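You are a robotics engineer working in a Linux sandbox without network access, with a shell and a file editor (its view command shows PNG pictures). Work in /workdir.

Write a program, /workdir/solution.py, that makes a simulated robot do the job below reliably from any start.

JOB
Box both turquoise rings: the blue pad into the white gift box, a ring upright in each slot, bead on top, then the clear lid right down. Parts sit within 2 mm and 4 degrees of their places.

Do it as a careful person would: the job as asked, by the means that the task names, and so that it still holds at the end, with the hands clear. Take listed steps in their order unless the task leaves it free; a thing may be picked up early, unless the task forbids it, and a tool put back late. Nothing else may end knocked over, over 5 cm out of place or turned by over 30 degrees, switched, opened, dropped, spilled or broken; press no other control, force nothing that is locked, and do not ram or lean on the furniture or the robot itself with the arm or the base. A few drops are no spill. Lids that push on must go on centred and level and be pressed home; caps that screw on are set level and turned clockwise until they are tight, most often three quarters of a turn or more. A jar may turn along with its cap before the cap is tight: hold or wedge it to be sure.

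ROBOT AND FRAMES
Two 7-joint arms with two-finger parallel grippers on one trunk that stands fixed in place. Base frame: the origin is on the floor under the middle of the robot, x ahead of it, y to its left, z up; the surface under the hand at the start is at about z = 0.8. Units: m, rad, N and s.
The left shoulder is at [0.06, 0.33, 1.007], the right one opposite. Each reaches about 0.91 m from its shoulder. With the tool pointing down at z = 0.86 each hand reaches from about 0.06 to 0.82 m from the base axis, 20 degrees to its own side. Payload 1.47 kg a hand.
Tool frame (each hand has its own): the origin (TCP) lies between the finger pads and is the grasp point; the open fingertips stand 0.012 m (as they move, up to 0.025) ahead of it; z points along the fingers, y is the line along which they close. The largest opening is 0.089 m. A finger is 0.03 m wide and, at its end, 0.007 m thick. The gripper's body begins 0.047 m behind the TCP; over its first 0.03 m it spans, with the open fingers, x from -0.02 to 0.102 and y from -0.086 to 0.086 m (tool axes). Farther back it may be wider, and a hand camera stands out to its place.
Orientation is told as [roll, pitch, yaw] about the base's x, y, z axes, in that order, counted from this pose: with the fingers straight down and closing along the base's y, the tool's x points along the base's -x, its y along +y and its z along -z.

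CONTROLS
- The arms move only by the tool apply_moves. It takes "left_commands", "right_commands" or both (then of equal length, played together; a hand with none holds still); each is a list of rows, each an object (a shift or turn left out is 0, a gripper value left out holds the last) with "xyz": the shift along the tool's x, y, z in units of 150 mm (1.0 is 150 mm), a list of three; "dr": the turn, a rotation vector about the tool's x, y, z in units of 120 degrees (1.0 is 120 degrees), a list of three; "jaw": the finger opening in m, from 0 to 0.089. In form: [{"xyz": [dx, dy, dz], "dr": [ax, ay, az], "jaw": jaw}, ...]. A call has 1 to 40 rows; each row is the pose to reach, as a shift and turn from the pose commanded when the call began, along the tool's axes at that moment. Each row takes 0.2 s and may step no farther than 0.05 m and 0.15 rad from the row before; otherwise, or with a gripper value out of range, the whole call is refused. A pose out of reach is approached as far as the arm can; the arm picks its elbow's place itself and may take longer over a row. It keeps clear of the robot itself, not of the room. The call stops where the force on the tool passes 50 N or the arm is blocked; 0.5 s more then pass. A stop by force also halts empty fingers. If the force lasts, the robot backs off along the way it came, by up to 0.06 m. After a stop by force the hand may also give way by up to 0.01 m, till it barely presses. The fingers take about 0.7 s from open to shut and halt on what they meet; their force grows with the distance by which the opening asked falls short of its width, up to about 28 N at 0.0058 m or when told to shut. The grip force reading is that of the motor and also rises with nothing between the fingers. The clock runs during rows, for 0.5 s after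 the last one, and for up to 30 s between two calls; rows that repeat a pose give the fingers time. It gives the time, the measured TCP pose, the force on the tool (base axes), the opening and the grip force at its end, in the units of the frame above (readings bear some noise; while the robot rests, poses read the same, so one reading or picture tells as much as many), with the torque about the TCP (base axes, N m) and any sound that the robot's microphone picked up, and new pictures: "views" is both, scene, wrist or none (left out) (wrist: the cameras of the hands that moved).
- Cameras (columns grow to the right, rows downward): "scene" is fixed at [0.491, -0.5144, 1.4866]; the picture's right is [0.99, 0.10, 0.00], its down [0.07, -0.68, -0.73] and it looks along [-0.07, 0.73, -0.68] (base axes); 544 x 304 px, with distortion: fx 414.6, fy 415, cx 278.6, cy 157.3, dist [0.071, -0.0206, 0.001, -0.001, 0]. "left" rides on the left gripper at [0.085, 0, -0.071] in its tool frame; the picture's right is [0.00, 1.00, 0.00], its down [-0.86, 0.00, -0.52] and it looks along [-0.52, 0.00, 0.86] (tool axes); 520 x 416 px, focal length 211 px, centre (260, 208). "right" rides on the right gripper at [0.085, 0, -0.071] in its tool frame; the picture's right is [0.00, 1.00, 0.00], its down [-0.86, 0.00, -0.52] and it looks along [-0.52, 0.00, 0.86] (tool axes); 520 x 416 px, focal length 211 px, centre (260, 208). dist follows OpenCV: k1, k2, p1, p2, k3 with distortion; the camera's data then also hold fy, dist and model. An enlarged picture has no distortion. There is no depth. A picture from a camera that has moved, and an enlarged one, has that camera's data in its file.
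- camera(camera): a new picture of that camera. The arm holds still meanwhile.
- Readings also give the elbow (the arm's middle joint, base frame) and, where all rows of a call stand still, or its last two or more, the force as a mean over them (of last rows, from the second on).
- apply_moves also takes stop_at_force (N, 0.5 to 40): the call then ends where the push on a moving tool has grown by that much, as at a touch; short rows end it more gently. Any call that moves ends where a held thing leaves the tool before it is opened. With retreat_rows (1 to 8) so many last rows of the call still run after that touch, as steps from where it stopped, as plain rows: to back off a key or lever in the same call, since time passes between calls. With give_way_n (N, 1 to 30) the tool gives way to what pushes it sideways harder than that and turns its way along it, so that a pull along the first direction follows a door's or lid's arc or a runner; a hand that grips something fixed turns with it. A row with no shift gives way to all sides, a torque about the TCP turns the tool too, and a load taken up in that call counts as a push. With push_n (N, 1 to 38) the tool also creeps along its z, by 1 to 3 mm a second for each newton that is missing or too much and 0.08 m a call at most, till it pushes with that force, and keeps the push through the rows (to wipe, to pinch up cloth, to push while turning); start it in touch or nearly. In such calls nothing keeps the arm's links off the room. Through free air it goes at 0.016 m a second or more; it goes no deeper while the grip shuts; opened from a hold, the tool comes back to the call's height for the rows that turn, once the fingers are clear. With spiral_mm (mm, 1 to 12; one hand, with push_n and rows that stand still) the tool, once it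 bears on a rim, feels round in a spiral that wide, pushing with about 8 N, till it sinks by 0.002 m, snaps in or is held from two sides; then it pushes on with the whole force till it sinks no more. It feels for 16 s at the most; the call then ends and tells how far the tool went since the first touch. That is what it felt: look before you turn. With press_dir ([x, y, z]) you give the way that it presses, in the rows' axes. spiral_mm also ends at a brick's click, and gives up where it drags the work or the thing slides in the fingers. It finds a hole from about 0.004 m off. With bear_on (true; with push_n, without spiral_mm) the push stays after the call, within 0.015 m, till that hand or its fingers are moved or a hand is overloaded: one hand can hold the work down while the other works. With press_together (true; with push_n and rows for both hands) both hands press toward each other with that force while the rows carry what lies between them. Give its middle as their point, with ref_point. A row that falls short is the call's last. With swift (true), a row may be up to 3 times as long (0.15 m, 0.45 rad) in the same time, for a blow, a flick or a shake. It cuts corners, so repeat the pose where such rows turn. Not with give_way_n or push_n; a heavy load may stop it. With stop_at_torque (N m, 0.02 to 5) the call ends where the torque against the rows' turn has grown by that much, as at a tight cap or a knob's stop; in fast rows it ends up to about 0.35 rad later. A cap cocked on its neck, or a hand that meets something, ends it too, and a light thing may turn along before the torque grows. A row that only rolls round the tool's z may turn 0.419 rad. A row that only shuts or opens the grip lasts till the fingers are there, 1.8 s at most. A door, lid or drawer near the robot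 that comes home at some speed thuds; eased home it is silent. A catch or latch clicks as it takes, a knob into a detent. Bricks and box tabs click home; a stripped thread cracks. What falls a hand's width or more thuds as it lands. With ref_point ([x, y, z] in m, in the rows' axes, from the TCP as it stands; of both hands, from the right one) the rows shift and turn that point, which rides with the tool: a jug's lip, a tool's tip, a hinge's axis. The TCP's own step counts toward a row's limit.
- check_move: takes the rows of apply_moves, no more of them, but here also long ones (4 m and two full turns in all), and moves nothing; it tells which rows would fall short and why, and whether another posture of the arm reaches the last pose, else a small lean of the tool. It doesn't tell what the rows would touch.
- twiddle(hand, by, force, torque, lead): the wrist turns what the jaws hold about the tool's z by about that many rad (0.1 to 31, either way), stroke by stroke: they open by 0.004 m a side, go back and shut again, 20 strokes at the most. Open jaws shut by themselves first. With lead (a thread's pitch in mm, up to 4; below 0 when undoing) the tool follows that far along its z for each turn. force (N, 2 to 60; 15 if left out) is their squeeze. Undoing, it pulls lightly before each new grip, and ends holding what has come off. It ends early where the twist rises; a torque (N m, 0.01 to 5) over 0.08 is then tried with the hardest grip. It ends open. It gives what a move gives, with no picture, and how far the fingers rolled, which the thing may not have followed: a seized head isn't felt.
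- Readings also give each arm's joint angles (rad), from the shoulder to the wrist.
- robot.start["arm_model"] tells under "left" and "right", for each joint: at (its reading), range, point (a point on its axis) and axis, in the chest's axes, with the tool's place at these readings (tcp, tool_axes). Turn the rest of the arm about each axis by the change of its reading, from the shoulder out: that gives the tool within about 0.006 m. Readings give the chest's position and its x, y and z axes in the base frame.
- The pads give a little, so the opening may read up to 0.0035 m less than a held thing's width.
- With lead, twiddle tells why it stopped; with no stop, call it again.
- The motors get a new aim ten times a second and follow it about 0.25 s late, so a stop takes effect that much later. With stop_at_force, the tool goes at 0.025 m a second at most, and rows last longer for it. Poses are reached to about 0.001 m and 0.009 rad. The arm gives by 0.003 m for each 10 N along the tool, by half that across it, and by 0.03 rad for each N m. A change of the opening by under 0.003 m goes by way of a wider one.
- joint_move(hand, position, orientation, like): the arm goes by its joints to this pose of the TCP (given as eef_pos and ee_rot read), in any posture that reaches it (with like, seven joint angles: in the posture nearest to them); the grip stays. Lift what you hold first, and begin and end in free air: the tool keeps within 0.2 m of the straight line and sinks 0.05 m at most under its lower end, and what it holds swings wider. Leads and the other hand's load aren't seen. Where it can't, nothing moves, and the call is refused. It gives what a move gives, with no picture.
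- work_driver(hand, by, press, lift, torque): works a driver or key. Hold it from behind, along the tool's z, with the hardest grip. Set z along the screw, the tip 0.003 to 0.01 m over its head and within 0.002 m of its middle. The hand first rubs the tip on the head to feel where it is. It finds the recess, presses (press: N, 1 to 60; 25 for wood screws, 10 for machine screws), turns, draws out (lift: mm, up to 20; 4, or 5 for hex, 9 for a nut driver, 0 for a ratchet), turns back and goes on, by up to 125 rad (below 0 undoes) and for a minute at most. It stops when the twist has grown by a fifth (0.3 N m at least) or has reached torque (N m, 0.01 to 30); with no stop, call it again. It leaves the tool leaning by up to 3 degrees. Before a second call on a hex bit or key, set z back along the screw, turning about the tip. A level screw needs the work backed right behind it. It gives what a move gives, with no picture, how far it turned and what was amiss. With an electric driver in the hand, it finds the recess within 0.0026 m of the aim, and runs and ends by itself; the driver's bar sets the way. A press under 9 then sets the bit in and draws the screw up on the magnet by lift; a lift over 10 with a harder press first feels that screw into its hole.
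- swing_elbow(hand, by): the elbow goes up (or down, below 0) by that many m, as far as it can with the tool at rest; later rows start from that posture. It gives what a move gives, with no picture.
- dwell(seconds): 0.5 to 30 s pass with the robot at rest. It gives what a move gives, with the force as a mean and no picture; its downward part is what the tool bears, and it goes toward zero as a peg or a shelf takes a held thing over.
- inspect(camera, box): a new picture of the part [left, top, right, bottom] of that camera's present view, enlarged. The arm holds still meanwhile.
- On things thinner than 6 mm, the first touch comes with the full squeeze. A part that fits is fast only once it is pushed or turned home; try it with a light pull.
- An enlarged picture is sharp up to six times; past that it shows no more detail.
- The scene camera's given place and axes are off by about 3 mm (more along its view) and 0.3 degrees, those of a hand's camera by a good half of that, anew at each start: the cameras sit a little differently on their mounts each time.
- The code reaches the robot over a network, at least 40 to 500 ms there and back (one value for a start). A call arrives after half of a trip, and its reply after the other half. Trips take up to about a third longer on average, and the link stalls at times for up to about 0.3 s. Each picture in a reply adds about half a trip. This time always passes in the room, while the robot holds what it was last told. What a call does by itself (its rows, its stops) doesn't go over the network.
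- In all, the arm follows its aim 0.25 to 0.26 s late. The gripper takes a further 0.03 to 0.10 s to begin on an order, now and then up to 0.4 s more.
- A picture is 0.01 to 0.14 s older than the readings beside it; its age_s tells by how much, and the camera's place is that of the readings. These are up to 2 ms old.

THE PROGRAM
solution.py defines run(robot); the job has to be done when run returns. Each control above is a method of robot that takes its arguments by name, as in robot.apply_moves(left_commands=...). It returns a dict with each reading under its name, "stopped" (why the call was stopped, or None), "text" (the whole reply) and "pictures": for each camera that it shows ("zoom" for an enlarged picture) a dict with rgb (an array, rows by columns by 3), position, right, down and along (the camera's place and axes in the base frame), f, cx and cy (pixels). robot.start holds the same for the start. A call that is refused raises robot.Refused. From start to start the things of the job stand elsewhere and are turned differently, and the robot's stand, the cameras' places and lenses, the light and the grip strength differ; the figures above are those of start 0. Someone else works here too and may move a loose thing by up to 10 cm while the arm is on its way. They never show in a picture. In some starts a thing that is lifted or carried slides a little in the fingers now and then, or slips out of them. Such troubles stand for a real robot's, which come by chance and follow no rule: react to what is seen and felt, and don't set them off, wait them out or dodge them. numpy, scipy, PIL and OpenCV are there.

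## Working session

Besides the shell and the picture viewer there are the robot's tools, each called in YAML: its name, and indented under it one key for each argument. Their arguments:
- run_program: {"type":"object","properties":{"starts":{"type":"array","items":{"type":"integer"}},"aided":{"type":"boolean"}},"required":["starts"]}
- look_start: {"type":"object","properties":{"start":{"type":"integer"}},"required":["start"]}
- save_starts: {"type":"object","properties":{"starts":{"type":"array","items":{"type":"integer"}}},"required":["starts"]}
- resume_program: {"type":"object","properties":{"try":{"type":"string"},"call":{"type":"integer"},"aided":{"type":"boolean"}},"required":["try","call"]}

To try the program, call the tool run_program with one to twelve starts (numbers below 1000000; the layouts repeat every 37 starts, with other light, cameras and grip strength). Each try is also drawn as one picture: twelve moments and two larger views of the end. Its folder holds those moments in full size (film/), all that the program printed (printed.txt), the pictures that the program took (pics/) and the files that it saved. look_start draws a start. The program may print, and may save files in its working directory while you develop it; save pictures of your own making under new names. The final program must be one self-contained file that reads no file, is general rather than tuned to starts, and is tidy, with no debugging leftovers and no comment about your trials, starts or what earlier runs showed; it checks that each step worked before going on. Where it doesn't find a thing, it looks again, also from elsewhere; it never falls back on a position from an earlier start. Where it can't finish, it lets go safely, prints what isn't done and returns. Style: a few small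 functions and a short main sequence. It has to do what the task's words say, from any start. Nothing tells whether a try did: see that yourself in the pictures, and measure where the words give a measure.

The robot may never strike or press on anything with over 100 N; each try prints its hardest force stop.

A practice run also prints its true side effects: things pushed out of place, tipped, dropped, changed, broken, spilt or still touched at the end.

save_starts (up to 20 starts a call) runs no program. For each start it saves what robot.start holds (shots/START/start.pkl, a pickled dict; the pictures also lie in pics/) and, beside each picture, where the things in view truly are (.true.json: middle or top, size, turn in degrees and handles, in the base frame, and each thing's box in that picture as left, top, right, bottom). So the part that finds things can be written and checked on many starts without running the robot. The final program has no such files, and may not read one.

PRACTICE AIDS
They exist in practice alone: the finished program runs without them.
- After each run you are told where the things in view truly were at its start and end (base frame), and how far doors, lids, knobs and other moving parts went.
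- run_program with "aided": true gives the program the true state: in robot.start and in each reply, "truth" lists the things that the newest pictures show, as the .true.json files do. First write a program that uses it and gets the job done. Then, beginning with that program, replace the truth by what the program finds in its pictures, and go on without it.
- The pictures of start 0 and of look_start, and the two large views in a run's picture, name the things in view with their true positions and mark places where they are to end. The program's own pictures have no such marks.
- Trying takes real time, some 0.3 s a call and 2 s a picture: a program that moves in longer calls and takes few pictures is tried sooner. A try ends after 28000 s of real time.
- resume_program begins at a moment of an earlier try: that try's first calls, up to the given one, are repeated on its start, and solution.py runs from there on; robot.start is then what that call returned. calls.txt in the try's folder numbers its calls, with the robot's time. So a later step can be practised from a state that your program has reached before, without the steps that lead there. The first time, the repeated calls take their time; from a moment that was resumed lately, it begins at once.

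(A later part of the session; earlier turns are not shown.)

```bash
cd /workdir; for d in runs/022_*; do echo == $d; grep -e Trouble -e STOP -e ROUTE -e 'NOT SEATED' -e boxed -e "Not in" $d/trace.txt | sed "s/'//g; s/  */ /g; s/ cost.*//" | grep -v 'Trouble: sab' | cut -c1-300; done
```

```text
== runs/022_start10
[163] ROUTE pad right to box
[199] STOP sabotage pad 10 [ 714.38 -156.2 845.36] [(gift box, [0.709, -0.148, 0.809], -98.0, 0), (slotted p, [0.715, -0.155, 0.829], 159.0, 0)]
[626] ROUTE pad right to box
[637] Trouble: the pad is not where it was
[670] STOP short [right hand out of reach, approached as far as the arm can: row 7 (row 7: the arm is stretched; short by 0.003 m and 0.122 rad)] [ 0.35 1.29 -0.23 0.34 -0.02 1.34 -2.02]
[672] STOP short [right hand out of reach, approached as far as the arm can: row 1 (row 1: the arm is stretched; short by 0.001 m and 0.105 rad)] [ 0.37 1.23 -0.24 0.45 -0.02 1.3 -2. ]
[675] STOP short [right hand out of reach, approached as far as the arm can: row 1 (row 1: the arm is stretched; short by 0.001 m and 0.105 rad)] [ 0.37 1.24 -0.25 0.44 -0.01 1.31 -1.98]
[677] STOP short [right hand out of reach, approached as far as the arm can: row 1 (row 1: the arm is stretched; short by 0.002 m and 0.105 rad)] [ 0.37 1.23 -0.25 0.45 -0.02 1.31 -1.96]
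[678] Trouble: the right hand did not get where it was sent
[734] ROUTE pad right to box
[757] Trouble: the fingers did not close on the pad
[1034] ROUTE pad right to box
[1045] Trouble: the pad is not where it was
[1078] STOP short [right hand out of reach, approached as far as the arm can: row 7 (row 7: the arm is stretched; short by 0.001 m and 0.052 rad)] [ 0.34 1.23 0. 0.46 -0.33 1.27 -1.89]
[1080] STOP short [right hand out of reach, approached as far as the arm can: row 1 (row 1: the arm is stretched; short by 0.001 m and 0.105 rad)] [ 0.35 1.25 -0.02 0.42 -0.31 1.29 -1.88]
[1082] STOP short [right hand out of reach, approached as far as the arm can: row 1 (row 1: the arm is stretched; short by 0.001 m and 0.105 rad)] [ 0.35 1.27 -0.02 0.37 -0.31 1.32 -1.88]
[1084] STOP short [right hand out of reach, approached as far as the arm can: row 1 (row 1: the arm is stretched; short by 0.001 m and 0.105 rad)] [ 0.35 1.25 -0.02 0.42 -0.31 1.3 -1.86]
[1085] Trouble: the right hand did not get where it was sent
[1127] STOP short [right hand out of reach, approached as far as the arm can: row 7 (row 7: the arm is stretched; short by 0.001 m and 0.052 rad)] [0.16 1.28 0.02 0.37 0.31 1.31 1.03]
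[1130] STOP short [right hand out of reach, approached as far as the arm can: row 1 (row 1: the arm is stretched; short by 0.001 m and 0.105 rad)] [0.15 1.25 0.03 0.42 0.3 1.29 1.02]
[1132] STOP short [right hand out of reach, approached as far as the arm can: row 1 (row 1: the arm is stretched; short by 0.001 m and 0.105 rad)] [0.15 1.25 0.04 0.42 0.3 1.3 1. ]
[1134] STOP short [right hand out of reach, approached as far as the arm can: row 1 (row 1: the arm is stretched; short by 0.001 m and 0.105 rad)] [0.15 1.25 0.04 0.41 0.3 1.3 0.99]
[1135] Trouble: the right hand did not get where it was sent
[1202] ROUTE pad right to box
[1213] Trouble: the pad is not where it was
[1260] ROUTE pad right to box
[1267] Trouble: the pad is not where it was
[1282] Not in place: pad, second ring, first ring, lid
== runs/022_start15
[104] ROUTE pad right to box
[135] STOP sabotage pad 48 [514.17 72.59 846.89] [(gift box, [0.542, 0.031, 0.809], -88.0, 0), (slotted p, [0.533, 0.075, 0.819], 92.0, 31)]
[173] NOT SEATED pad [-4.53 -7.4 -4.41] [0.89 1.1 0.24]
[173] Trouble: no way to take hold of the pad
[195] NOT SEATED pad [-3.16 1.42 -0.82] [1.28 0.91 0.11]
[195] Trouble: no way to take hold of the pad
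[214] NOT SEATED pad [-2.67 0.15 -1.06] [1.15 0.97 0.14]
[214] Trouble: no way to take hold of the pad
[236] NOT SEATED pad [3.74 3.97 0.36] [ 2.29 -0.15 -0.07]
[236] Trouble: no way to take hold of the pad
[246] Not in place: pad, second ring, first ring, lid
== runs/022_start19
[92] ROUTE pad right to box
[116] STOP sabotage pad 19 [ 663.17 -126.48 846.6 ] [(gift box, [0.66, -0.107, 0.809], 44.0, 0), (slotted p, [0.663, -0.122, 0.829], 136.0, 0)]
[436] STOP short [right hand out of reach, approached as far as the arm can: row 15 (row 15: the arm is stretched; short by 0.006 m and 0.122 rad)] [ 0.15 1.16 0.25 0.36 0.03 1.64 -0.48]
[437] STOP short [right hand out of reach, approached as far as the arm can: row 1 (row 1: the arm is stretched; short by 0.003 m and 0.052 rad)] [ 0.15 1.16 0.26 0.35 0.01 1.66 -0.52]
[439] STOP short [right hand out of reach, approached as far as the arm can: row 1 (row 1: the arm is stretched; short by 0.003 m and 0.052 rad)] [ 0.13 1.07 0.28 0.52 0. 1.59 -0.58]
[441] STOP short [right hand out of reach, approached as far as the arm can: row 2 (row 2: the arm is stretched; short by 0.006 m and 0.122 rad)] [ 0.16 1.15 0.28 0.36 -0.03 1.7 -0.68]
[442] Trouble: the right hand did not get where it was sent
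[762] STOP short [right hand out of reach, approached as far as the arm can: row 14 (row 14: the arm is stretched; short by 0.003 m and 0.052 rad)] [ 0.15 1.16 0.25 0.37 0.04 1.62 -0.42]
[765] STOP short [right hand out of reach, approached as far as the arm can: row 1 (row 1: the arm is stretched; short by 0.003 m and 0.052 rad)] [ 0.14 1.14 0.25 0.4 0.04 1.63 -0.48]
[766] STOP short [right hand out of reach, approached as far as the arm can: row 1 (row 1: the arm is stretched; short by 0.003 m and 0.052 rad)] [ 0.15 1.13 0.25 0.4 0.03 1.64 -0.53]
[768] STOP short [right hand out of reach, approached as far as the arm can: row 1 (row 1: the arm is stretched; short by 0.003 m and 0.052 rad)] [ 0.15 1.13 0.25 0.4 0.02 1.66 -0.58]
[769] Trouble: the right hand did not get where it was sent
[1081] STOP short [right hand out of reach, approached as far as the arm can: row 14 (row 14: the arm is stretched; short by 0.007 m and 0.122 rad)] [ 0.14 1.18 0.29 0.34 0. 1.61 -0.37]
[1083] STOP short [right hand out of reach, approached as far as the arm can: row 1 (row 1: the arm is stretched; short by 0.003 m and 0.052 rad)] [ 0.12 1.11 0.31 0.47 -0.01 1.57 -0.41]
[1084] STOP short [right hand out of reach, approached as far as the arm can: row 1 (row 1: the arm is stretched; short by 0.003 m and 0.052 rad)] [ 0.12 1.11 0.31 0.47 -0.02 1.59 -0.47]
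[1086] STOP short [right hand out of reach, approached as far as the arm can: row 1 (row 1: the arm is stretched; short by 0.003 m and 0.052 rad)] [ 0.13 1.12 0.31 0.44 -0.02 1.62 -0.53]
[1087] Trouble: the right hand did not get where it was sent
[1408] ROUTE pad right to box
[1419] Trouble: the pad is not where it was
[1448] STOP short [right hand out of reach, approached as far as the arm can: row 7 (row 7: the arm is stretched; short by 0.002 m and 0.122 rad)] [ 0.34 1.28 -0.16 0.35 -0.09 1.33 -2.01]
[1450] STOP short [right hand out of reach, approached as far as the arm can: row 1 (row 1: the arm is stretched; short by 0.0 m and 0.105 rad)] [ 0.35 1.25 -0.17 0.4 -0.08 1.31 -2. ]
[1452] STOP short [right hand out of reach, approached as far as the arm can: row 1 (row 1: the arm is stretched; short by 0.001 m and 0.105 rad)] [ 0.35 1.24 -0.18 0.43 -0.08 1.31 -1.98]
[1454] STOP short [right hand out of reach, approached as far as the arm can: row 1 (row 1: the arm is stretched; short by 0.001 m and 0.105 rad)] [ 0.35 1.25 -0.18 0.41 -0.08 1.32 -1.97]
[1454] Trouble: the right hand did not get where it was sent
[1464] Not in place: pad, first ring, second ring, lid
== runs/022_start3
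[147] ROUTE pad right to box
[175] STOP sabotage pad 17 [552.86 -97.82 844.88] [(gift box, [0.567, -0.106, 0.809], 166.0, 0), (slotted p, [0.557, -0.105, 0.829], 63.0, 0), (turquoise, [0.505, -0.146, 0.813], 138.0, 0)]
[535] STOP short [right hand out of reach, approached as far as the arm can: row 14 (row 14: the arm is stretched; short by 0.005 m and 0.087 rad)] [ 0.14 1.13 0.26 0.44 0.04 1.58 -0.4 ]
[537] STOP short [right hand out of reach, approached as far as the arm can: row 1 (row 1: the arm is stretched; short by 0.003 m and 0.052 rad)] [ 0.15 1.17 0.26 0.34 0.03 1.64 -0.44]
[539] STOP short [right hand out of reach, approached as far as the arm can: row 1 (row 1: the arm is stretched; short by 0.003 m and 0.052 rad)] [ 0.14 1.14 0.27 0.4 0.01 1.63 -0.49]
[541] STOP short [right hand out of reach, approached as far as the arm can: row 1 (row 1: the arm is stretched; short by 0.003 m and 0.052 rad)] [ 0.16 1.18 0.28 0.31 -0. 1.68 -0.54]
[542] Trouble: the right hand did not get where it was sent
[1020] Trouble: the pad cannot be found
[1390] STOP short [right hand out of reach, approached as far as the arm can: row 14 (row 14: the arm is stretched; short by 0.005 m and 0.105 rad)] [ 0.13 1.13 0.25 0.44 0.04 1.57 -0.39]
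[1392] STOP short [right hand out of reach, approached as far as the arm can: row 1 (row 1: the arm is stretched; short by 0.003 m and 0.052 rad)] [ 0.14 1.13 0.26 0.43 0.04 1.59 -0.44]
[1394] STOP short [right hand out of reach, approached as far as the arm can: row 1 (row 1: the arm is stretched; short by 0.003 m and 0.052 rad)] [ 0.14 1.12 0.26 0.43 0.03 1.61 -0.49]
[1396] STOP short [right hand out of reach, approached as far as the arm can: row 2 (row 2: the arm is stretched; short by 0.006 m and 0.122 rad)] [ 0.14 1.1 0.26 0.45 0.01 1.63 -0.59]
[1397] Trouble: the right hand did not get where it was sent
[1770] Trouble: the box cannot be found
[2239] Trouble: the box cannot be found
[2428] Trouble: the box cannot be found
[2758] STOP short [right hand out of reach, approached as far as the arm can: row 15 (row 15: the arm is stretched; short by 0.006 m and 0.122 rad)] [ 0.12 1.17 0.43 0.37 -0.14 1.63 -0.45]
[2760] STOP short [right hand out of reach, approached as far as the arm can: row 1 (row 1: the arm is stretched; short by 0.003 m and 0.052 rad)] [ 0.12 1.16 0.43 0.39 -0.13 1.64 -0.5 ]
[2762] STOP short [right hand out of reach, approached as far as the arm can: row 1 (row 1: the arm is stretched; short by 0.003 m and 0.052 rad)] [ 0.13 1.16 0.43 0.37 -0.14 1.67 -0.55]
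[2764] STOP short [right hand out of reach, approached as far as the arm can: row 1 (row 1: the arm is stretched; short by 0.003 m and 0.052 rad)] [ 0.15 1.18 0.39 0.31 -0.12 1.71 -0.61]
[2766] Trouble: the right hand did not get where it was sent
[3351] Trouble: the box cannot be found
[3370] Not in place: pad, second ring, first ring, lid
```

```bash
cd /workdir && ls && ls dev src runs | head -100 && wc -l src/* && cat build.sh && cat src/a_geom.py
```

```text
__pycache__
build.sh
dev
pics
runs
shots
solution.py
src
start0
summ.py
view
dev:
base.py
dbg.py
ds.py
e5.py
e6.py
e7.py
e8.py
explore1.py
explore2.py
explore3.py
explore4.py
g1.py
m1.py
m2.py
m3.py
m4.py
m5.py
meas.py
mont.py
mounts.pkl
mounts2.pkl
off.py
rings.pkl
sab.py
src_016
sum.sh
t1.py
t10.py
t11.py
t12.py
t13.py
t14.py
t15.py
t2.py
t3.py
t4.py
t5.py
t8.py
t9.py
trace.py

runs:
004_start0
005_start2
006_start0
007_start24
007_start4
007_start5
007_start9
008_start0
009_start3
010_start3
011_start3
012_start1
012_start10
012_start13
012_start16
012_start20
012_start22
012_start25
012_start3
012_start6
012_start9
013_start0
014_start0
014_start9
015_start13
015_start22
015_start5
015_start9
016_start1
016_start11
016_start2
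016_start4
016_start5
016_start6
016_start7
016_start8
017_start7
018_start7
019_start7
020_start7
021_start42
021_start44
021_start53
021_start55
021_start57
021_start61
021_start62
021_start68
022_start10
022_start15
022_start19
022_start3

src:
a_geom.py
b_vision.py
c_arm.py
  250 src/a_geom.py
  304 src/b_vision.py
  189 src/c_arm.py
  167 src/d_bench.py
  188 src/e_plan.py
  208 src/f_steps.py
 1306 total
#!/bin/sh
cd /workdir
if [ "$1" = final ]; then cat src/*.py > solution.py
elif [ "$1" = sab ]; then (cat src/*.py dev/dbg.py dev/trace.py | sed 's/for _ in range(24):/for _ in range(50):/'; echo "SAB=dict($2); SEED=${3:-0}"; cat dev/sab.py) > solution.py
else cat src/*.py dev/dbg.py dev/trace.py > solution.py; fi
python3 -m py_compile solution.py && wc -l solution.py
"""Box two rings: the pad into the gift box, a ring into each slot, the lid on top.

Lengths are in mm and angles in degrees; a pose is a 4 x 4 matrix in the base frame.
Every part is found by fitting its outline to pictures from the hand cameras.
"""
from collections import Counter, namedtuple
from functools import cache
from heapq import heapify, heappop, heappush
from itertools import product

import cv2
import numpy as np
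from numpy.linalg import inv, norm
from scipy.spatial.transform import Rotation

TABLE = 800.0


class Trouble(Exception):
    """A step did not work out; it can be tried again after a new look."""


# ---------------------------------------------------------------- poses

def shift(x=0.0, y=0.0, z=0.0):
    pose = np.eye(4)
    pose[:3, 3] = x, y, z
    return pose


def turn(x=0.0, y=0.0, z=0.0):
    """The turn by a rotation vector."""
    pose = np.eye(4)
    pose[:3, :3] = Rotation.from_rotvec([x, y, z], degrees=True).as_matrix()
    return pose


def turn_of(pose):
    return Rotation.from_matrix(pose[:3, :3]).as_rotvec(degrees=True)


def moved(pose, points):
    return np.asarray(points, float) @ pose[:3, :3].T + pose[:3, 3]


def unit(vectors):
    return vectors / np.maximum(norm(vectors, axis=-1, keepdims=True), 1e-9)


def heading(pose):
    return np.degrees(np.arctan2(pose[1, 0], pose[0, 0]))


def tilt(pose):
    return np.degrees(np.arccos(np.clip(pose[2, 2], -1, 1)))


def levelled(pose):
    return shift(*pose[:3, 3]) @ turn(z=heading(pose))


def gap(a, b):
    """Distance and angle between two poses."""
    step = inv(a) @ b
    return norm(step[:3, 3]), norm(turn_of(step))


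# ---------------------------------------------------------------- shapes

def cuboid(x, y, z):
    """Lowest and highest corner, from three ranges; a number stands for plus and minus."""
    return np.array([(-r, r) if np.isscalar(r) else sorted(r) for r in (x, y, z)], float).T


def corners(solid):
    return np.array(list(product(*solid.T)))


def walls(inner, outer, top):
    ranges = [(inner, outer), (-inner, -outer)]
    return ([cuboid(r, outer, (0, top)) for r in ranges]
            + [cuboid(outer, r, (0, top)) for r in ranges])


def rectangle(x, y, z, y0=0.0):
    ends = [(x, y0 + y, z), (-x, y0 + y, z), (-x, y0 - y, z), (x, y0 - y, z)]
    return list(zip(ends, ends[1:] + ends[:1]))


def wireframe(x, y, top):
    posts = [((a, b, 0), (a, b, top)) for a in (x, -x) for b in (y, -y)]
    return rectangle(x, y, 0) + rectangle(x, y, top) + posts


def surface(solids, spacing=4.0):
    """Points spread over the faces of solids."""
    points = []
    for solid in solids:
        grid = np.array(list(product(*(np.linspace(low, high, int((high - low) / spacing) + 2)
                                       for low, high in solid.T))))
        points.append(grid[((grid == solid[0]) | (grid == solid[1])).any(1)])
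    return np.vstack(points)


def along_lines(lines, spacing):
    """Evenly spaced points on line segments, and the lines' directions there."""
    points, directions = [], []
    for start, end in np.array(lines, float):
        count = max(2, round(norm(end - start) / spacing))
        points += list(start + np.outer((np.arange(count) + 1) / (count + 1), end - start))
        directions += [unit(end - start)] * count
    return np.array(points), np.array(directions)


def hidden(points, eye, solids):
    """Which points cannot be seen from the eye because a solid is in between."""
    covered = np.zeros(len(points), bool)
    rays = eye - points + 1e-9
    for low, high in solids:
        a, b = (low + 0.2 - points) / rays, (high - 0.2 - points) / rays
        enter, leave = np.minimum(a, b).max(1), np.maximum(a, b).min(1)
        covered |= (enter < leave) & (leave > 0) & (enter < 1)
    return covered


class Block:
    """A part with straight edges; its origin is the middle of its foot.

    It looks the same after a turn by `period`. A part that is carried may also stand `raised`
    above the table, in the box.
    """

    def __init__(self, solids, lines, cue, period, raised=None, clear=False):
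        self.solids, self.cue, self.period = solids, cue, period
        self.raised, self.clear = raised, clear
        self.points, self.directions = along_lines(lines, 3.0)
        self.corners = np.vstack([corners(solid) for solid in solids])
        self.half, self.height = self.corners.max(0)[:2], self.corners[:, 2].max()
        self.middle = np.array([0, 0, self.height / 2])
        self.radius = norm(self.corners - self.middle, axis=1).max()
        self.skin = surface([cuboid(*self.half + 0.3, (0, self.height + 0.3))])

    def turned_like(self, pose, other):
        """Of the poses that look like this one, the one turned least from another."""
        return pose @ turn(z=self.period * round((heading(other) - heading(pose)) / self.period))

    def outline(self, eye, view):
        """Edge points and directions seen from the eye, by the colour cue that shows them."""
        seen = ~hidden(self.points, eye, self.solids)
        return [("colour", self.points[seen], self.directions[seen])]


def support(normals, half, power):
    """The points of a rounded cushion at which it has these outward normals."""
    dual = power / (power - 1)
    size = np.abs(normals * half) + 1e-9
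    scale = (size ** dual).sum(-1, keepdims=True) ** (1 / power)
    return half * np.sign(normals) * size ** (dual - 1) / scale


class Ring:
    """The origin is the middle of the band, y goes through the hole, z points at the bead."""

    band_radius, wire = 9.2, 0.95
    bead, bead_half, bead_power = np.array([0, 0, 12.8]), np.array([7.45, 5.5, 2.6]), 2.8
    solids = [cuboid(9.8, 1.5, 9.8), cuboid(7.5, 5.5, (9.8, 16))]
    skin = surface(solids)
    middle, radius, clear = np.array([0, 0, 3.0]), 15.0, False

    def band(self, count):
        """Points on the middle line of the band, its directions and its half section there.

        The band is a coil of wire, three turns wide at the foot and four toward the bead.
        """
        angle = np.linspace(-140, 140, count)
        fourth = np.sign(angle) * (abs(angle) > 85)
        sin, cos = np.sin(np.radians(angle)), np.cos(np.radians(angle))
        line = -np.c_[self.band_radius * sin, self.wire * (fourth / 2 - angle / 360),
                      self.band_radius * cos]
        half = self.wire * np.c_[np.full(count, 0.6), (3 + abs(fourth)) / 2]
        return line, np.c_[-cos, np.zeros(count), sin], half

    def outline(self, eye, view):
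        sight = unit(eye - self.bead)
        first = unit(np.cross(sight, [0.3, 0.5, 0.8]))
        angle = np.linspace(0, 2 * np.pi, 40, endpoint=False)[:, None]
        normals = np.cos(angle) * first + np.sin(angle) * np.cross(sight, first)
        bead = self.bead + support(normals, self.bead_half, self.bead_power)
        line, directions, half = self.band(36)
        across = unit(np.cross(directions, eye - line))
        section = support(np.c_[(across * unit(line)).sum(1), across[:, 1]], half, 3.0)
        edge = section[:, :1] * unit(line) + section[:, 1:] * [0, 1, 0]
        band, directions = np.vstack([line + edge, line - edge]), np.vstack([directions] * 2)
        if abs(sight[1]) < 0.5:    # seen edge-on, the band shows its ends too
            end = unit(np.cross([0, 1, 0], eye)) * (self.band_radius + self.wire / 2)
            ends = [side * end + (0, y, 0) for side in (1, -1) for y in np.linspace(-1, 1, 5)]
            band, directions = np.vstack([band, ends]), np.vstack([directions, [(0, 1, 0)] * 10])
        seen = ~hidden(band, eye, [cuboid(7.8, 5.8, (9.5, 15.5))])
        return [("turquoise", bead, np.cross(sight, normals)),
                ("colour", band[seen], directions[seen])]


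def fingertip(opening):
    """How far the fingertips stand ahead of the TCP; the fingers swing on links."""
    return np.sqrt(55.0 ** 2 - (opening / 2 - 9.0) ** 2) - 29.9


def finger_solids(opening):
    tip, solids = fingertip(opening), []
    for side in (1, -1):
        face = side * opening / 2
        solids += [cuboid(15.5, (face, face + 7 * side), (tip - 40, tip)),
                   cuboid(15.5, (face, face + 14 * side), (tip - 60, tip - 15))]
    return solids


class Fingers:
    """The outline of a hand's own fingers, by which its camera is calibrated."""

    def outline(self, eye, view):
        tip, lines = fingertip(view.opening) - 0.9, []
        for side in (1, -1):
            face, plate, back = side * (view.opening / 2 + np.array([0, 2.5, 6.93]))
            lines += [((15.85, plate, tip - 1.1), (15.85, back, tip - 1.1)),
                      ((15.85, back, tip - 1.1), (15.85, back, tip - 13)),
                      ((-14.45, face, tip - 4), (-14.45, face, tip - 33))]
            if view.opening > 40:
                lines += [((12, face, tip), (-12, face, tip))]
        return [("colour", *along_lines(lines, 1.0))]


PAD_SLOT, HOLDER_SLOT = 10.45, 20.9    # from the part's middle, along its y
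SLOT_DEPTH, BOX_FLOOR, BOX_SHOULDER, BOX_RIM = 11.0, 3.8, 11.8, 18.4


def slot_lines(y, top):
    return rectangle(10.55, 2.45, top, y) + rectangle(10.55, 2.45, top, -y)


PAD = Block([cuboid(22.2, 22.2, (0, 19.4))],
            wireframe(22.2, 22.2, 19.4) + slot_lines(PAD_SLOT, 19.4), "blue", 180, BOX_FLOOR)
HOLDER = Block([cuboid(18.8, 41.6, (0, 17.8))],
               wireframe(18.8, 41.6, 17.8) + slot_lines(HOLDER_SLOT, 17.8), "brown", 180)
BOX = Block([cuboid(28.8, 28.8, (0, BOX_FLOOR))] + walls(22.8, 28.8, BOX_SHOULDER)
            + walls(22.8, 25.4, BOX_RIM),
            wireframe(28.8, 28.8, BOX_SHOULDER) + rectangle(25.4, 25.4, BOX_RIM)
            + rectangle(22.8, 22.8, BOX_RIM), "blue", 90)
LID = Block([cuboid(28.8, 28.8, (0, 34.6))],
            wireframe(28.8, 28.8, 34.6), "dim", 90, BOX_SHOULDER, clear=True)
RING = Ring()
```

```bash
cd /workdir && cat src/b_vision.py
```

```text
# ---------------------------------------------------------------- pictures and fits

def turquoise(rgb):
    red, green, blue = np.moveaxis(rgb, -1, 0)
    return (np.minimum(green, blue) - red) / (green + 20)


CUES = {
    "colour": lambda rgb: rgb,
    "turquoise": lambda rgb: 200 * np.clip(turquoise(rgb), -0.1, 0.3),
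    "blue": lambda rgb: np.log((rgb[..., 2] + 10) / (rgb[..., 0] + 10)),
    "dim": lambda rgb: 0.6 * np.log(rgb[..., 2] + 10) - 2 * np.log(rgb[..., 0] + 10),
    "brown": lambda rgb: np.log((rgb[..., 0] + 10) / (rgb[..., 1] + 10)),
}


def sample(image, pixels):
    """The image's values at sub-pixel places, given as rows x columns x 2."""
    return cv2.remap(image, pixels.astype(np.float32), None, cv2.INTER_LINEAR,
                     borderMode=cv2.BORDER_REPLICATE)


class View:
    """A picture from a hand camera, with the poses of that camera and hand."""

    def __init__(self, picture, camera, tool, opening):
        self.rgb = cv2.GaussianBlur(picture["rgb"].astype(np.float32), (0, 0), 0.9)
        self.camera, self.tool, self.opening = camera, tool, opening
        self.eye, self.focal = camera[:3, 3], picture["f"]
        self.centre = np.array([picture["cx"], picture["cy"]]) - 0.5
        self.covers = [(tool, finger_solids(opening) + [cuboid(22, 50, (-130, -40))])]
        self.cues = {}

    def cue(self, name):
        if name not in self.cues:
            self.cues[name] = CUES[name](self.rgb)
        return self.cues[name]

    def project(self, points):
        local = (points - self.eye) @ self.camera[:3, :3]
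        return local[..., :2] / local[..., 2:] * self.focal + self.centre

    def ray(self, pixel):
        return unit(self.camera[:3, :3] @ np.r_[(pixel - self.centre) / self.focal, 1])

    def at_height(self, pixel, z):
        ray = self.ray(pixel)
        return self.eye + ray * (z - self.eye[2]) / ray[2]

    def scale(self, point):
        """Pixels per mm at a point."""
        return self.focal / ((point - self.eye) @ self.camera[:3, 2])

    def normals(self, points, directions):
        along = unit(self.project(points + 0.1 * directions) - self.project(points))
        return np.stack([-along[..., 1], along[..., 0]], -1)

    def shows(self, points, covers=()):
        """Which points lie in the picture with nothing known in front of them."""
        pixels = self.project(points)
        seen = ((pixels > 3) & (pixels < np.array(self.rgb.shape[1::-1]) - 4)).all(1)
        seen &= (points - self.eye) @ self.camera[:3, 2] > 0
        for pose, solids in covers:
            back = inv(pose)
            seen &= ~hidden(moved(back, points), moved(back, self.eye), solids)
        return seen

    def edges(self, cue, pixels, normals, reach):
        """Offsets along the normals to the best edges within reach, and their strengths."""
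        steps = np.arange(-reach - 1, reach + 1.01, 0.5)
        line = pixels[:, None] + steps[:, None] * normals[:, None]
        aside = 2 * normals[:, None, ::-1] * [1, -1]
        profile = sum(np.atleast_3d(sample(self.cue(cue), line + k * aside)) for k in (-1, 0, 1))
        slope, steps = norm(profile[:, 2:] - profile[:, :-2], axis=2) / 3, steps[1:-1]
        before, at, after = slope[:, :-2], slope[:, 1:-1], slope[:, 2:]
        peaks = at * (at >= before) * (at >= after)
        best = np.argmax(peaks * np.exp(-(steps[1:-1] / reach) ** 2), 1)
        before, at, after, peak = (a[np.arange(len(best)), best]
                                   for a in (before, at, after, peaks))
        fine = 0.25 * (before - after) / np.minimum(before - 2 * at + after, -1e-6)
        return steps[1:-1][best] + np.clip(fine, -0.5, 0.5), peak


Fit = namedtuple("Fit", "pose quality")    # quality: the share of the outline that lies on edges
WIDE_REACHES = (5, 3, 1.5, 0.7, 0.5)
SPREAD = 350.0    # how far from the others a part may lie


def best(fits):
    return max(fits, key=lambda fit: fit.quality, default=Fit(None, 0.0))


def edge_errors(shape, pose, view, covers, reach):
    """Per outline point: mm to the nearest edge, its weight, glare, and slopes by the pose."""
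    scale, rows = view.scale(pose[:3, 3]), []
    for cue, local, directions in shape.outline(moved(inv(pose), view.eye), view):
        seen = view.shows(moved(pose, local), view.covers + covers)
        if not seen.any():
            continue
        local, points = local[seen], moved(pose, local[seen])
        pixels = view.project(points)
        normals = view.normals(points, directions[seen] @ pose[:3, :3].T)
        offsets, strengths = view.edges(cue, pixels, normals, max(2.0, reach * scale))
        by_shift = np.stack([((view.project(points + 0.01 * axis) - pixels) * normals).sum(1)
                             for axis in pose[:3, :3].T], 1) / (0.01 * scale)
        by_turn = np.radians(np.cross(local, by_shift))
        weights = np.clip(strengths / 3 - 0.3, 0, 1)
        glare = (sample(view.rgb, pixels[None])[0].min(1) > 248) & (weights <= 0.2)
        rows.append(np.c_[offsets / scale, weights, glare, by_shift, by_turn])
    return np.vstack(rows or [np.zeros((0, 9))])


def refine(shape, guess, views, spread, covers=(), reaches=(1.5, 1.0, 0.7, 0.5, 0.5)):
    """The pose near a guess that lays the outline on the pictures' edges.

    spread tells how far the guess may be off along and about its own x, y and z.
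    """
    pose, trust = guess, np.diag(0.3 / np.square(spread))
    for reach in np.repeat(reaches, 2):
        rows = np.vstack([edge_errors(shape, pose, view, list(covers), reach) for view in views])
        if len(rows) < 15:
            return Fit(guess, 0.0)
        (errors, weights, glare), slopes = rows[:, :3].T, rows[:, 3:]
        weighted = slopes.T * weights / (1 + (3 * errors / reach) ** 2)
        drift = inv(guess) @ pose
        pull = weighted @ errors - trust @ np.r_[drift[:3, 3], turn_of(drift)]
        step = np.linalg.solve(weighted @ slopes + trust, pull)
        pose = pose @ shift(*step[:3]) @ turn(*step[3:])
    on_edge = (weights > 0.2) & (np.abs(errors) < 0.35)
    return Fit(pose, np.average(on_edge, weights=1 - 0.6 * glare))


def silhouette(shape, pose, view):
    """Points round a block's outer contour in a view, and their directions."""
    points = moved(pose, shape.corners)
    hull = points[cv2.convexHull(view.project(points).astype(np.float32), returnPoints=False)[:, 0]]
    return along_lines(list(zip(hull, np.roll(hull, -1, 0))), 4.0)


def scan(shape, view, guess, radius, covers=(), step=1.0):
    """The level pose near the guess at which a block's contour best shows its colour cue."""
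    width = step * view.scale(guess[:3, 3])
    cue = cv2.GaussianBlur(view.cue(shape.cue), (0, 0), 0.5 * width)
    grid = np.arange(-radius, radius + 0.1, step)
    offsets = np.array(list(product(grid, grid, [0.0])))
    fits = [Fit(guess, -1.0)]
    for yaw in np.arange(0, 90 if np.ptp(shape.half) == 0 else 180, 3.0 * step):
        pose = levelled(guess) @ turn(z=yaw)
        points, directions = silhouette(shape, pose, view)
        seen = view.shows(points, view.covers + list(covers))
        if seen.mean() < 0.4:
            continue
        inward = width * view.normals(points[seen], directions[seen])
        pixels = view.project(points[seen] + offsets[:, None])
        rise = sample(cue, pixels + inward) - sample(cue, pixels - inward)
        scores = (rise / (np.abs(rise) + 0.08)).mean(1)
        fits.append(Fit(shift(*offsets[scores.argmax()]) @ pose, scores.max()))
    return best(fits)


def search(shape, view, covers, centre):
    """The likeliest poses of a block in the part of a view round a centre, best first."""
    x, y = np.meshgrid(np.arange(320, 850, 4.0), np.arange(-450, 451, 4.0))
    grid = np.dstack([x, y, np.full_like(x, TABLE + shape.middle[2])])
    seen = view.shows(grid.reshape(-1, 3), view.covers + covers).reshape(x.shape)
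    cue = sample(view.cue(shape.cue), view.project(grid))
    cue = np.where(seen, np.clip(cue - np.median(cue[seen]), 0, 0.4), 0).astype(np.float32)
    bump = cv2.GaussianBlur(cue, (0, 0), 3) - cv2.GaussianBlur(cue, (0, 0), 7)
    peaks = (bump == cv2.dilate(bump, np.ones((9, 9)))) & (bump > 0.01)
    peaks &= norm(grid - centre, axis=2) < SPREAD
    spots = grid[peaks][np.argsort(-bump[peaks])[:20]]
    fits = [scan(shape, view, shift(*spot[:2], TABLE), 18, covers, step=3.0) for spot in spots]
    return [pose for pose, score in sorted(fits, key=lambda fit: -fit.quality) if score > 0.25]


def scattered(shape, guess, count, distance, angle):
    """Poses strewn round a guess."""
    draws = np.random.default_rng(0).uniform(-1, 1, (count, 6))
    return [guess @ shift(*shape.middle + distance * draw[:3]) @ turn(*angle * draw[3:])
            @ shift(*-shape.middle) for draw in draws]


def fit_block(shape, guess, views, covers, tilted=False):
    """A block's pose within some 15 mm of a guess; the slots tell how a pad is turned."""
    spread, feet = (2, 2, 2, 2, 2, 3), [TABLE + 0.3, TABLE + 0.3 + (shape.raised or 0)]
    if not shape.raised:
        spread, feet = (2, 2, 0.1, 0.1, 0.1, 3), feet[:1]
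        guess = shift(*guess[:2, 3], feet[0]) @ turn(z=heading(guess))
    fit = refine(shape, guess, views, spread, covers)
    for foot in feet:
        if fit.quality < 0.9:
            level = scan(shape, views[-1], shift(z=foot - guess[2, 3]) @ guess, 15, covers).pose
            starts = [level] + [shift(*step, 0) @ level for step in product((-1.2, 1.2), repeat=2)]
            if shape is PAD:
                starts.append(level @ turn(z=90))
            fit = best([fit] + [refine(shape, start, views, spread, covers) for start in starts])
    if fit.quality < 0.65 and shape.raised and tilted:
        fit = best([fit] + [refine(shape, start, views, (5, 5, 5, 8, 8, 8), covers, WIDE_REACHES)
                            for start in scattered(shape, guess, 24, 6, 15)])
    if shape is PAD:
        fit = best([fit, refine(shape, fit.pose @ turn(z=90), views, spread, covers)])
    return Fit(shape.turned_like(fit.pose, guess), fit.quality)


def beads_in(view, height):
    """The contours of the turquoise patches that have a bead's size at about this height."""
    _, green, blue = np.moveaxis(view.rgb, -1, 0)
    mask = ((turquoise(view.rgb) > 0.1) & (green > 45) & (green > 0.75 * blue)).astype(np.uint8)
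    wire = 1 + 2 * int(1.75 * view.focal / (view.eye[2] - height))    # a band may cross the bead
    mask = cv2.morphologyEx(mask, cv2.MORPH_CLOSE, np.ones((wire, wire)))
    contours, _ = cv2.findContours(mask, cv2.RETR_EXTERNAL, cv2.CHAIN_APPROX_NONE)
    hulls = [cv2.convexHull(contour)[:, 0].astype(np.float32) for contour in contours]
    sizes = [(cv2.contourArea(hull) + len(hull)) / view.scale(view.at_height(hull[0], height)) ** 2
             for hull in hulls]
    return [hull for hull, size in zip(hulls, sizes) if 25 < size < 300 and len(hull) > 2]


def middle_of(contour):
    moments = cv2.moments(contour)
    return np.array([moments["m10"], moments["m01"]]) / moments["m00"]


def meeting_point(views, pixels):
    """The point nearest to the rays through these pixels, and its largest miss."""
    sides = [np.eye(3) - np.outer(view.ray(pixel), view.ray(pixel))
             for view, pixel in zip(views, pixels)]
    point = np.linalg.solve(sum(sides), sum(side @ view.eye for side, view in zip(sides, views)))
    return point, max(norm(side @ (point - view.eye)) for side, view in zip(sides, views))


def ring_turns(slants, step=7.0):
    """Evenly spread orientations of a ring within a range of slants from upright."""
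    angles = [(around, slant, spin - around)
              for slant in np.arange(*slants, step)
              for around in np.linspace(0, 360, 1 + int(360 / step * np.sin(np.radians(slant))),
                                        endpoint=False)
              for spin in np.arange(0, 180, step)]
    return Rotation.from_euler("ZYZ", angles, degrees=True).as_matrix()


def ring_scores(view, contour, bead, turns):
    """How well each orientation about the bead explains the band's lines and the bead's shape."""
    scale = view.scale(bead)
    dx, dy = (cv2.Sobel(view.rgb, cv2.CV_32F, *order) / 8 for order in ((1, 0), (0, 1)))
    grain = np.dstack([(dx * dx - dy * dy).sum(2), 2 * (dx * dy).sum(2)])
    grain = grain / (norm(grain, axis=2, keepdims=True) + 25)
    grain = cv2.GaussianBlur(grain, (0, 0), 0.7 * scale)
    cv2.fillConvexPoly(grain, contour.astype(np.int32), (0, 0))
    line, directions, _ = RING.band(20)
    points = bead + (line - RING.bead) @ turns.transpose(0, 2, 1)
    x, y = np.moveaxis(view.normals(points, directions @ turns.transpose(0, 2, 1)), -1, 0)
    band = (sample(grain, view.project(points)) * np.stack([x * x - y * y, 2 * x * y], -1)).sum(2)
    sight, misfit = unit(bead - view.eye), 0.0
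    rim = np.array([view.ray(pixel) for pixel in contour]) * norm(bead - view.eye)
    for angle in np.radians(np.arange(0, 180, 30)):
        across = unit(np.cross(sight, view.camera[:3, :2] @ [np.cos(angle), np.sin(angle)]))
        local = across @ turns
        width = 2 * (support(local, RING.bead_half, RING.bead_power) * local).sum(1)
        misfit = misfit + np.abs(width - np.ptp(rim @ across)) / 6
    return band.mean(1) - 0.12 * misfit


def locate_bead(views, near, taken):
    """The bead nearest to a point, apart from those taken, and its contours in two views."""
    finds = []
    for contours in product(*(beads_in(view, near[2]) for view in views)):
        bead, miss = meeting_point(views, [middle_of(contour) for contour in contours])
        if miss < 2 and TABLE < bead[2] < TABLE + 65 and all(norm(bead - t) > 8 for t in taken):
            finds.append((bead, contours))
    return min(finds, key=lambda find: norm(find[0] - near), default=(None, None))


def at_rest(fit, views, covers):
    """The ring set exactly as it rests by itself on a level face, if the pictures agree."""
    for up in (0, 0, 1), (0, 0.988, 0.156), (0, -0.988, 0.156), (0, 0, -1):
        swing = np.degrees(np.cross(up, fit.pose[2, :3]))
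        if fit.pose[2, :3] @ up > 0 and norm(swing) < 15:
            guess = fit.pose @ shift(*RING.bead) @ turn(*swing) @ shift(*-RING.bead)
            rested = refine(RING, guess, views, (1, 1, 1, *0.05 + 3 * np.round(np.abs(up))), covers)
            if rested.quality > fit.quality - 0.08:
                return rested
    return fit


def fit_ring(views, near, taken, covers):
    """A ring's whole pose from views of it from two sides."""
    bead, contours = locate_bead(views, near, taken)
    if bead is None:
        return Fit(None, 0.0)
    fits = []
    for slants, count in ((0, 106), 5), ((131, 181), 2):
        turns = ring_turns(slants)
        sink = RING.bead[2] * turns[:, 2, 2] + RING.band_radius * norm(turns[:, 2, ::2], axis=1)
        turns = turns[bead[2] - sink > TABLE - 4]
        scores = sum(ring_scores(view, contour, bead, turns) for view, contour in zip(views, contours))
        for _ in range(count):
            guess = shift(*bead)
            guess[:3, :3] = turns[scores.argmax()]
            fits.append(refine(RING, guess @ shift(*-RING.bead), views, (2, 2, 2, 6, 6, 6), covers))
            alike = (turns[:, :, 2] @ guess[:3, 2] > 0.98) & (abs(turns[:, :, 0] @ guess[:3, 0]) > 0.97)
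            scores = np.where(alike, -np.inf, scores)
    return at_rest(best(fits), views, covers)
```

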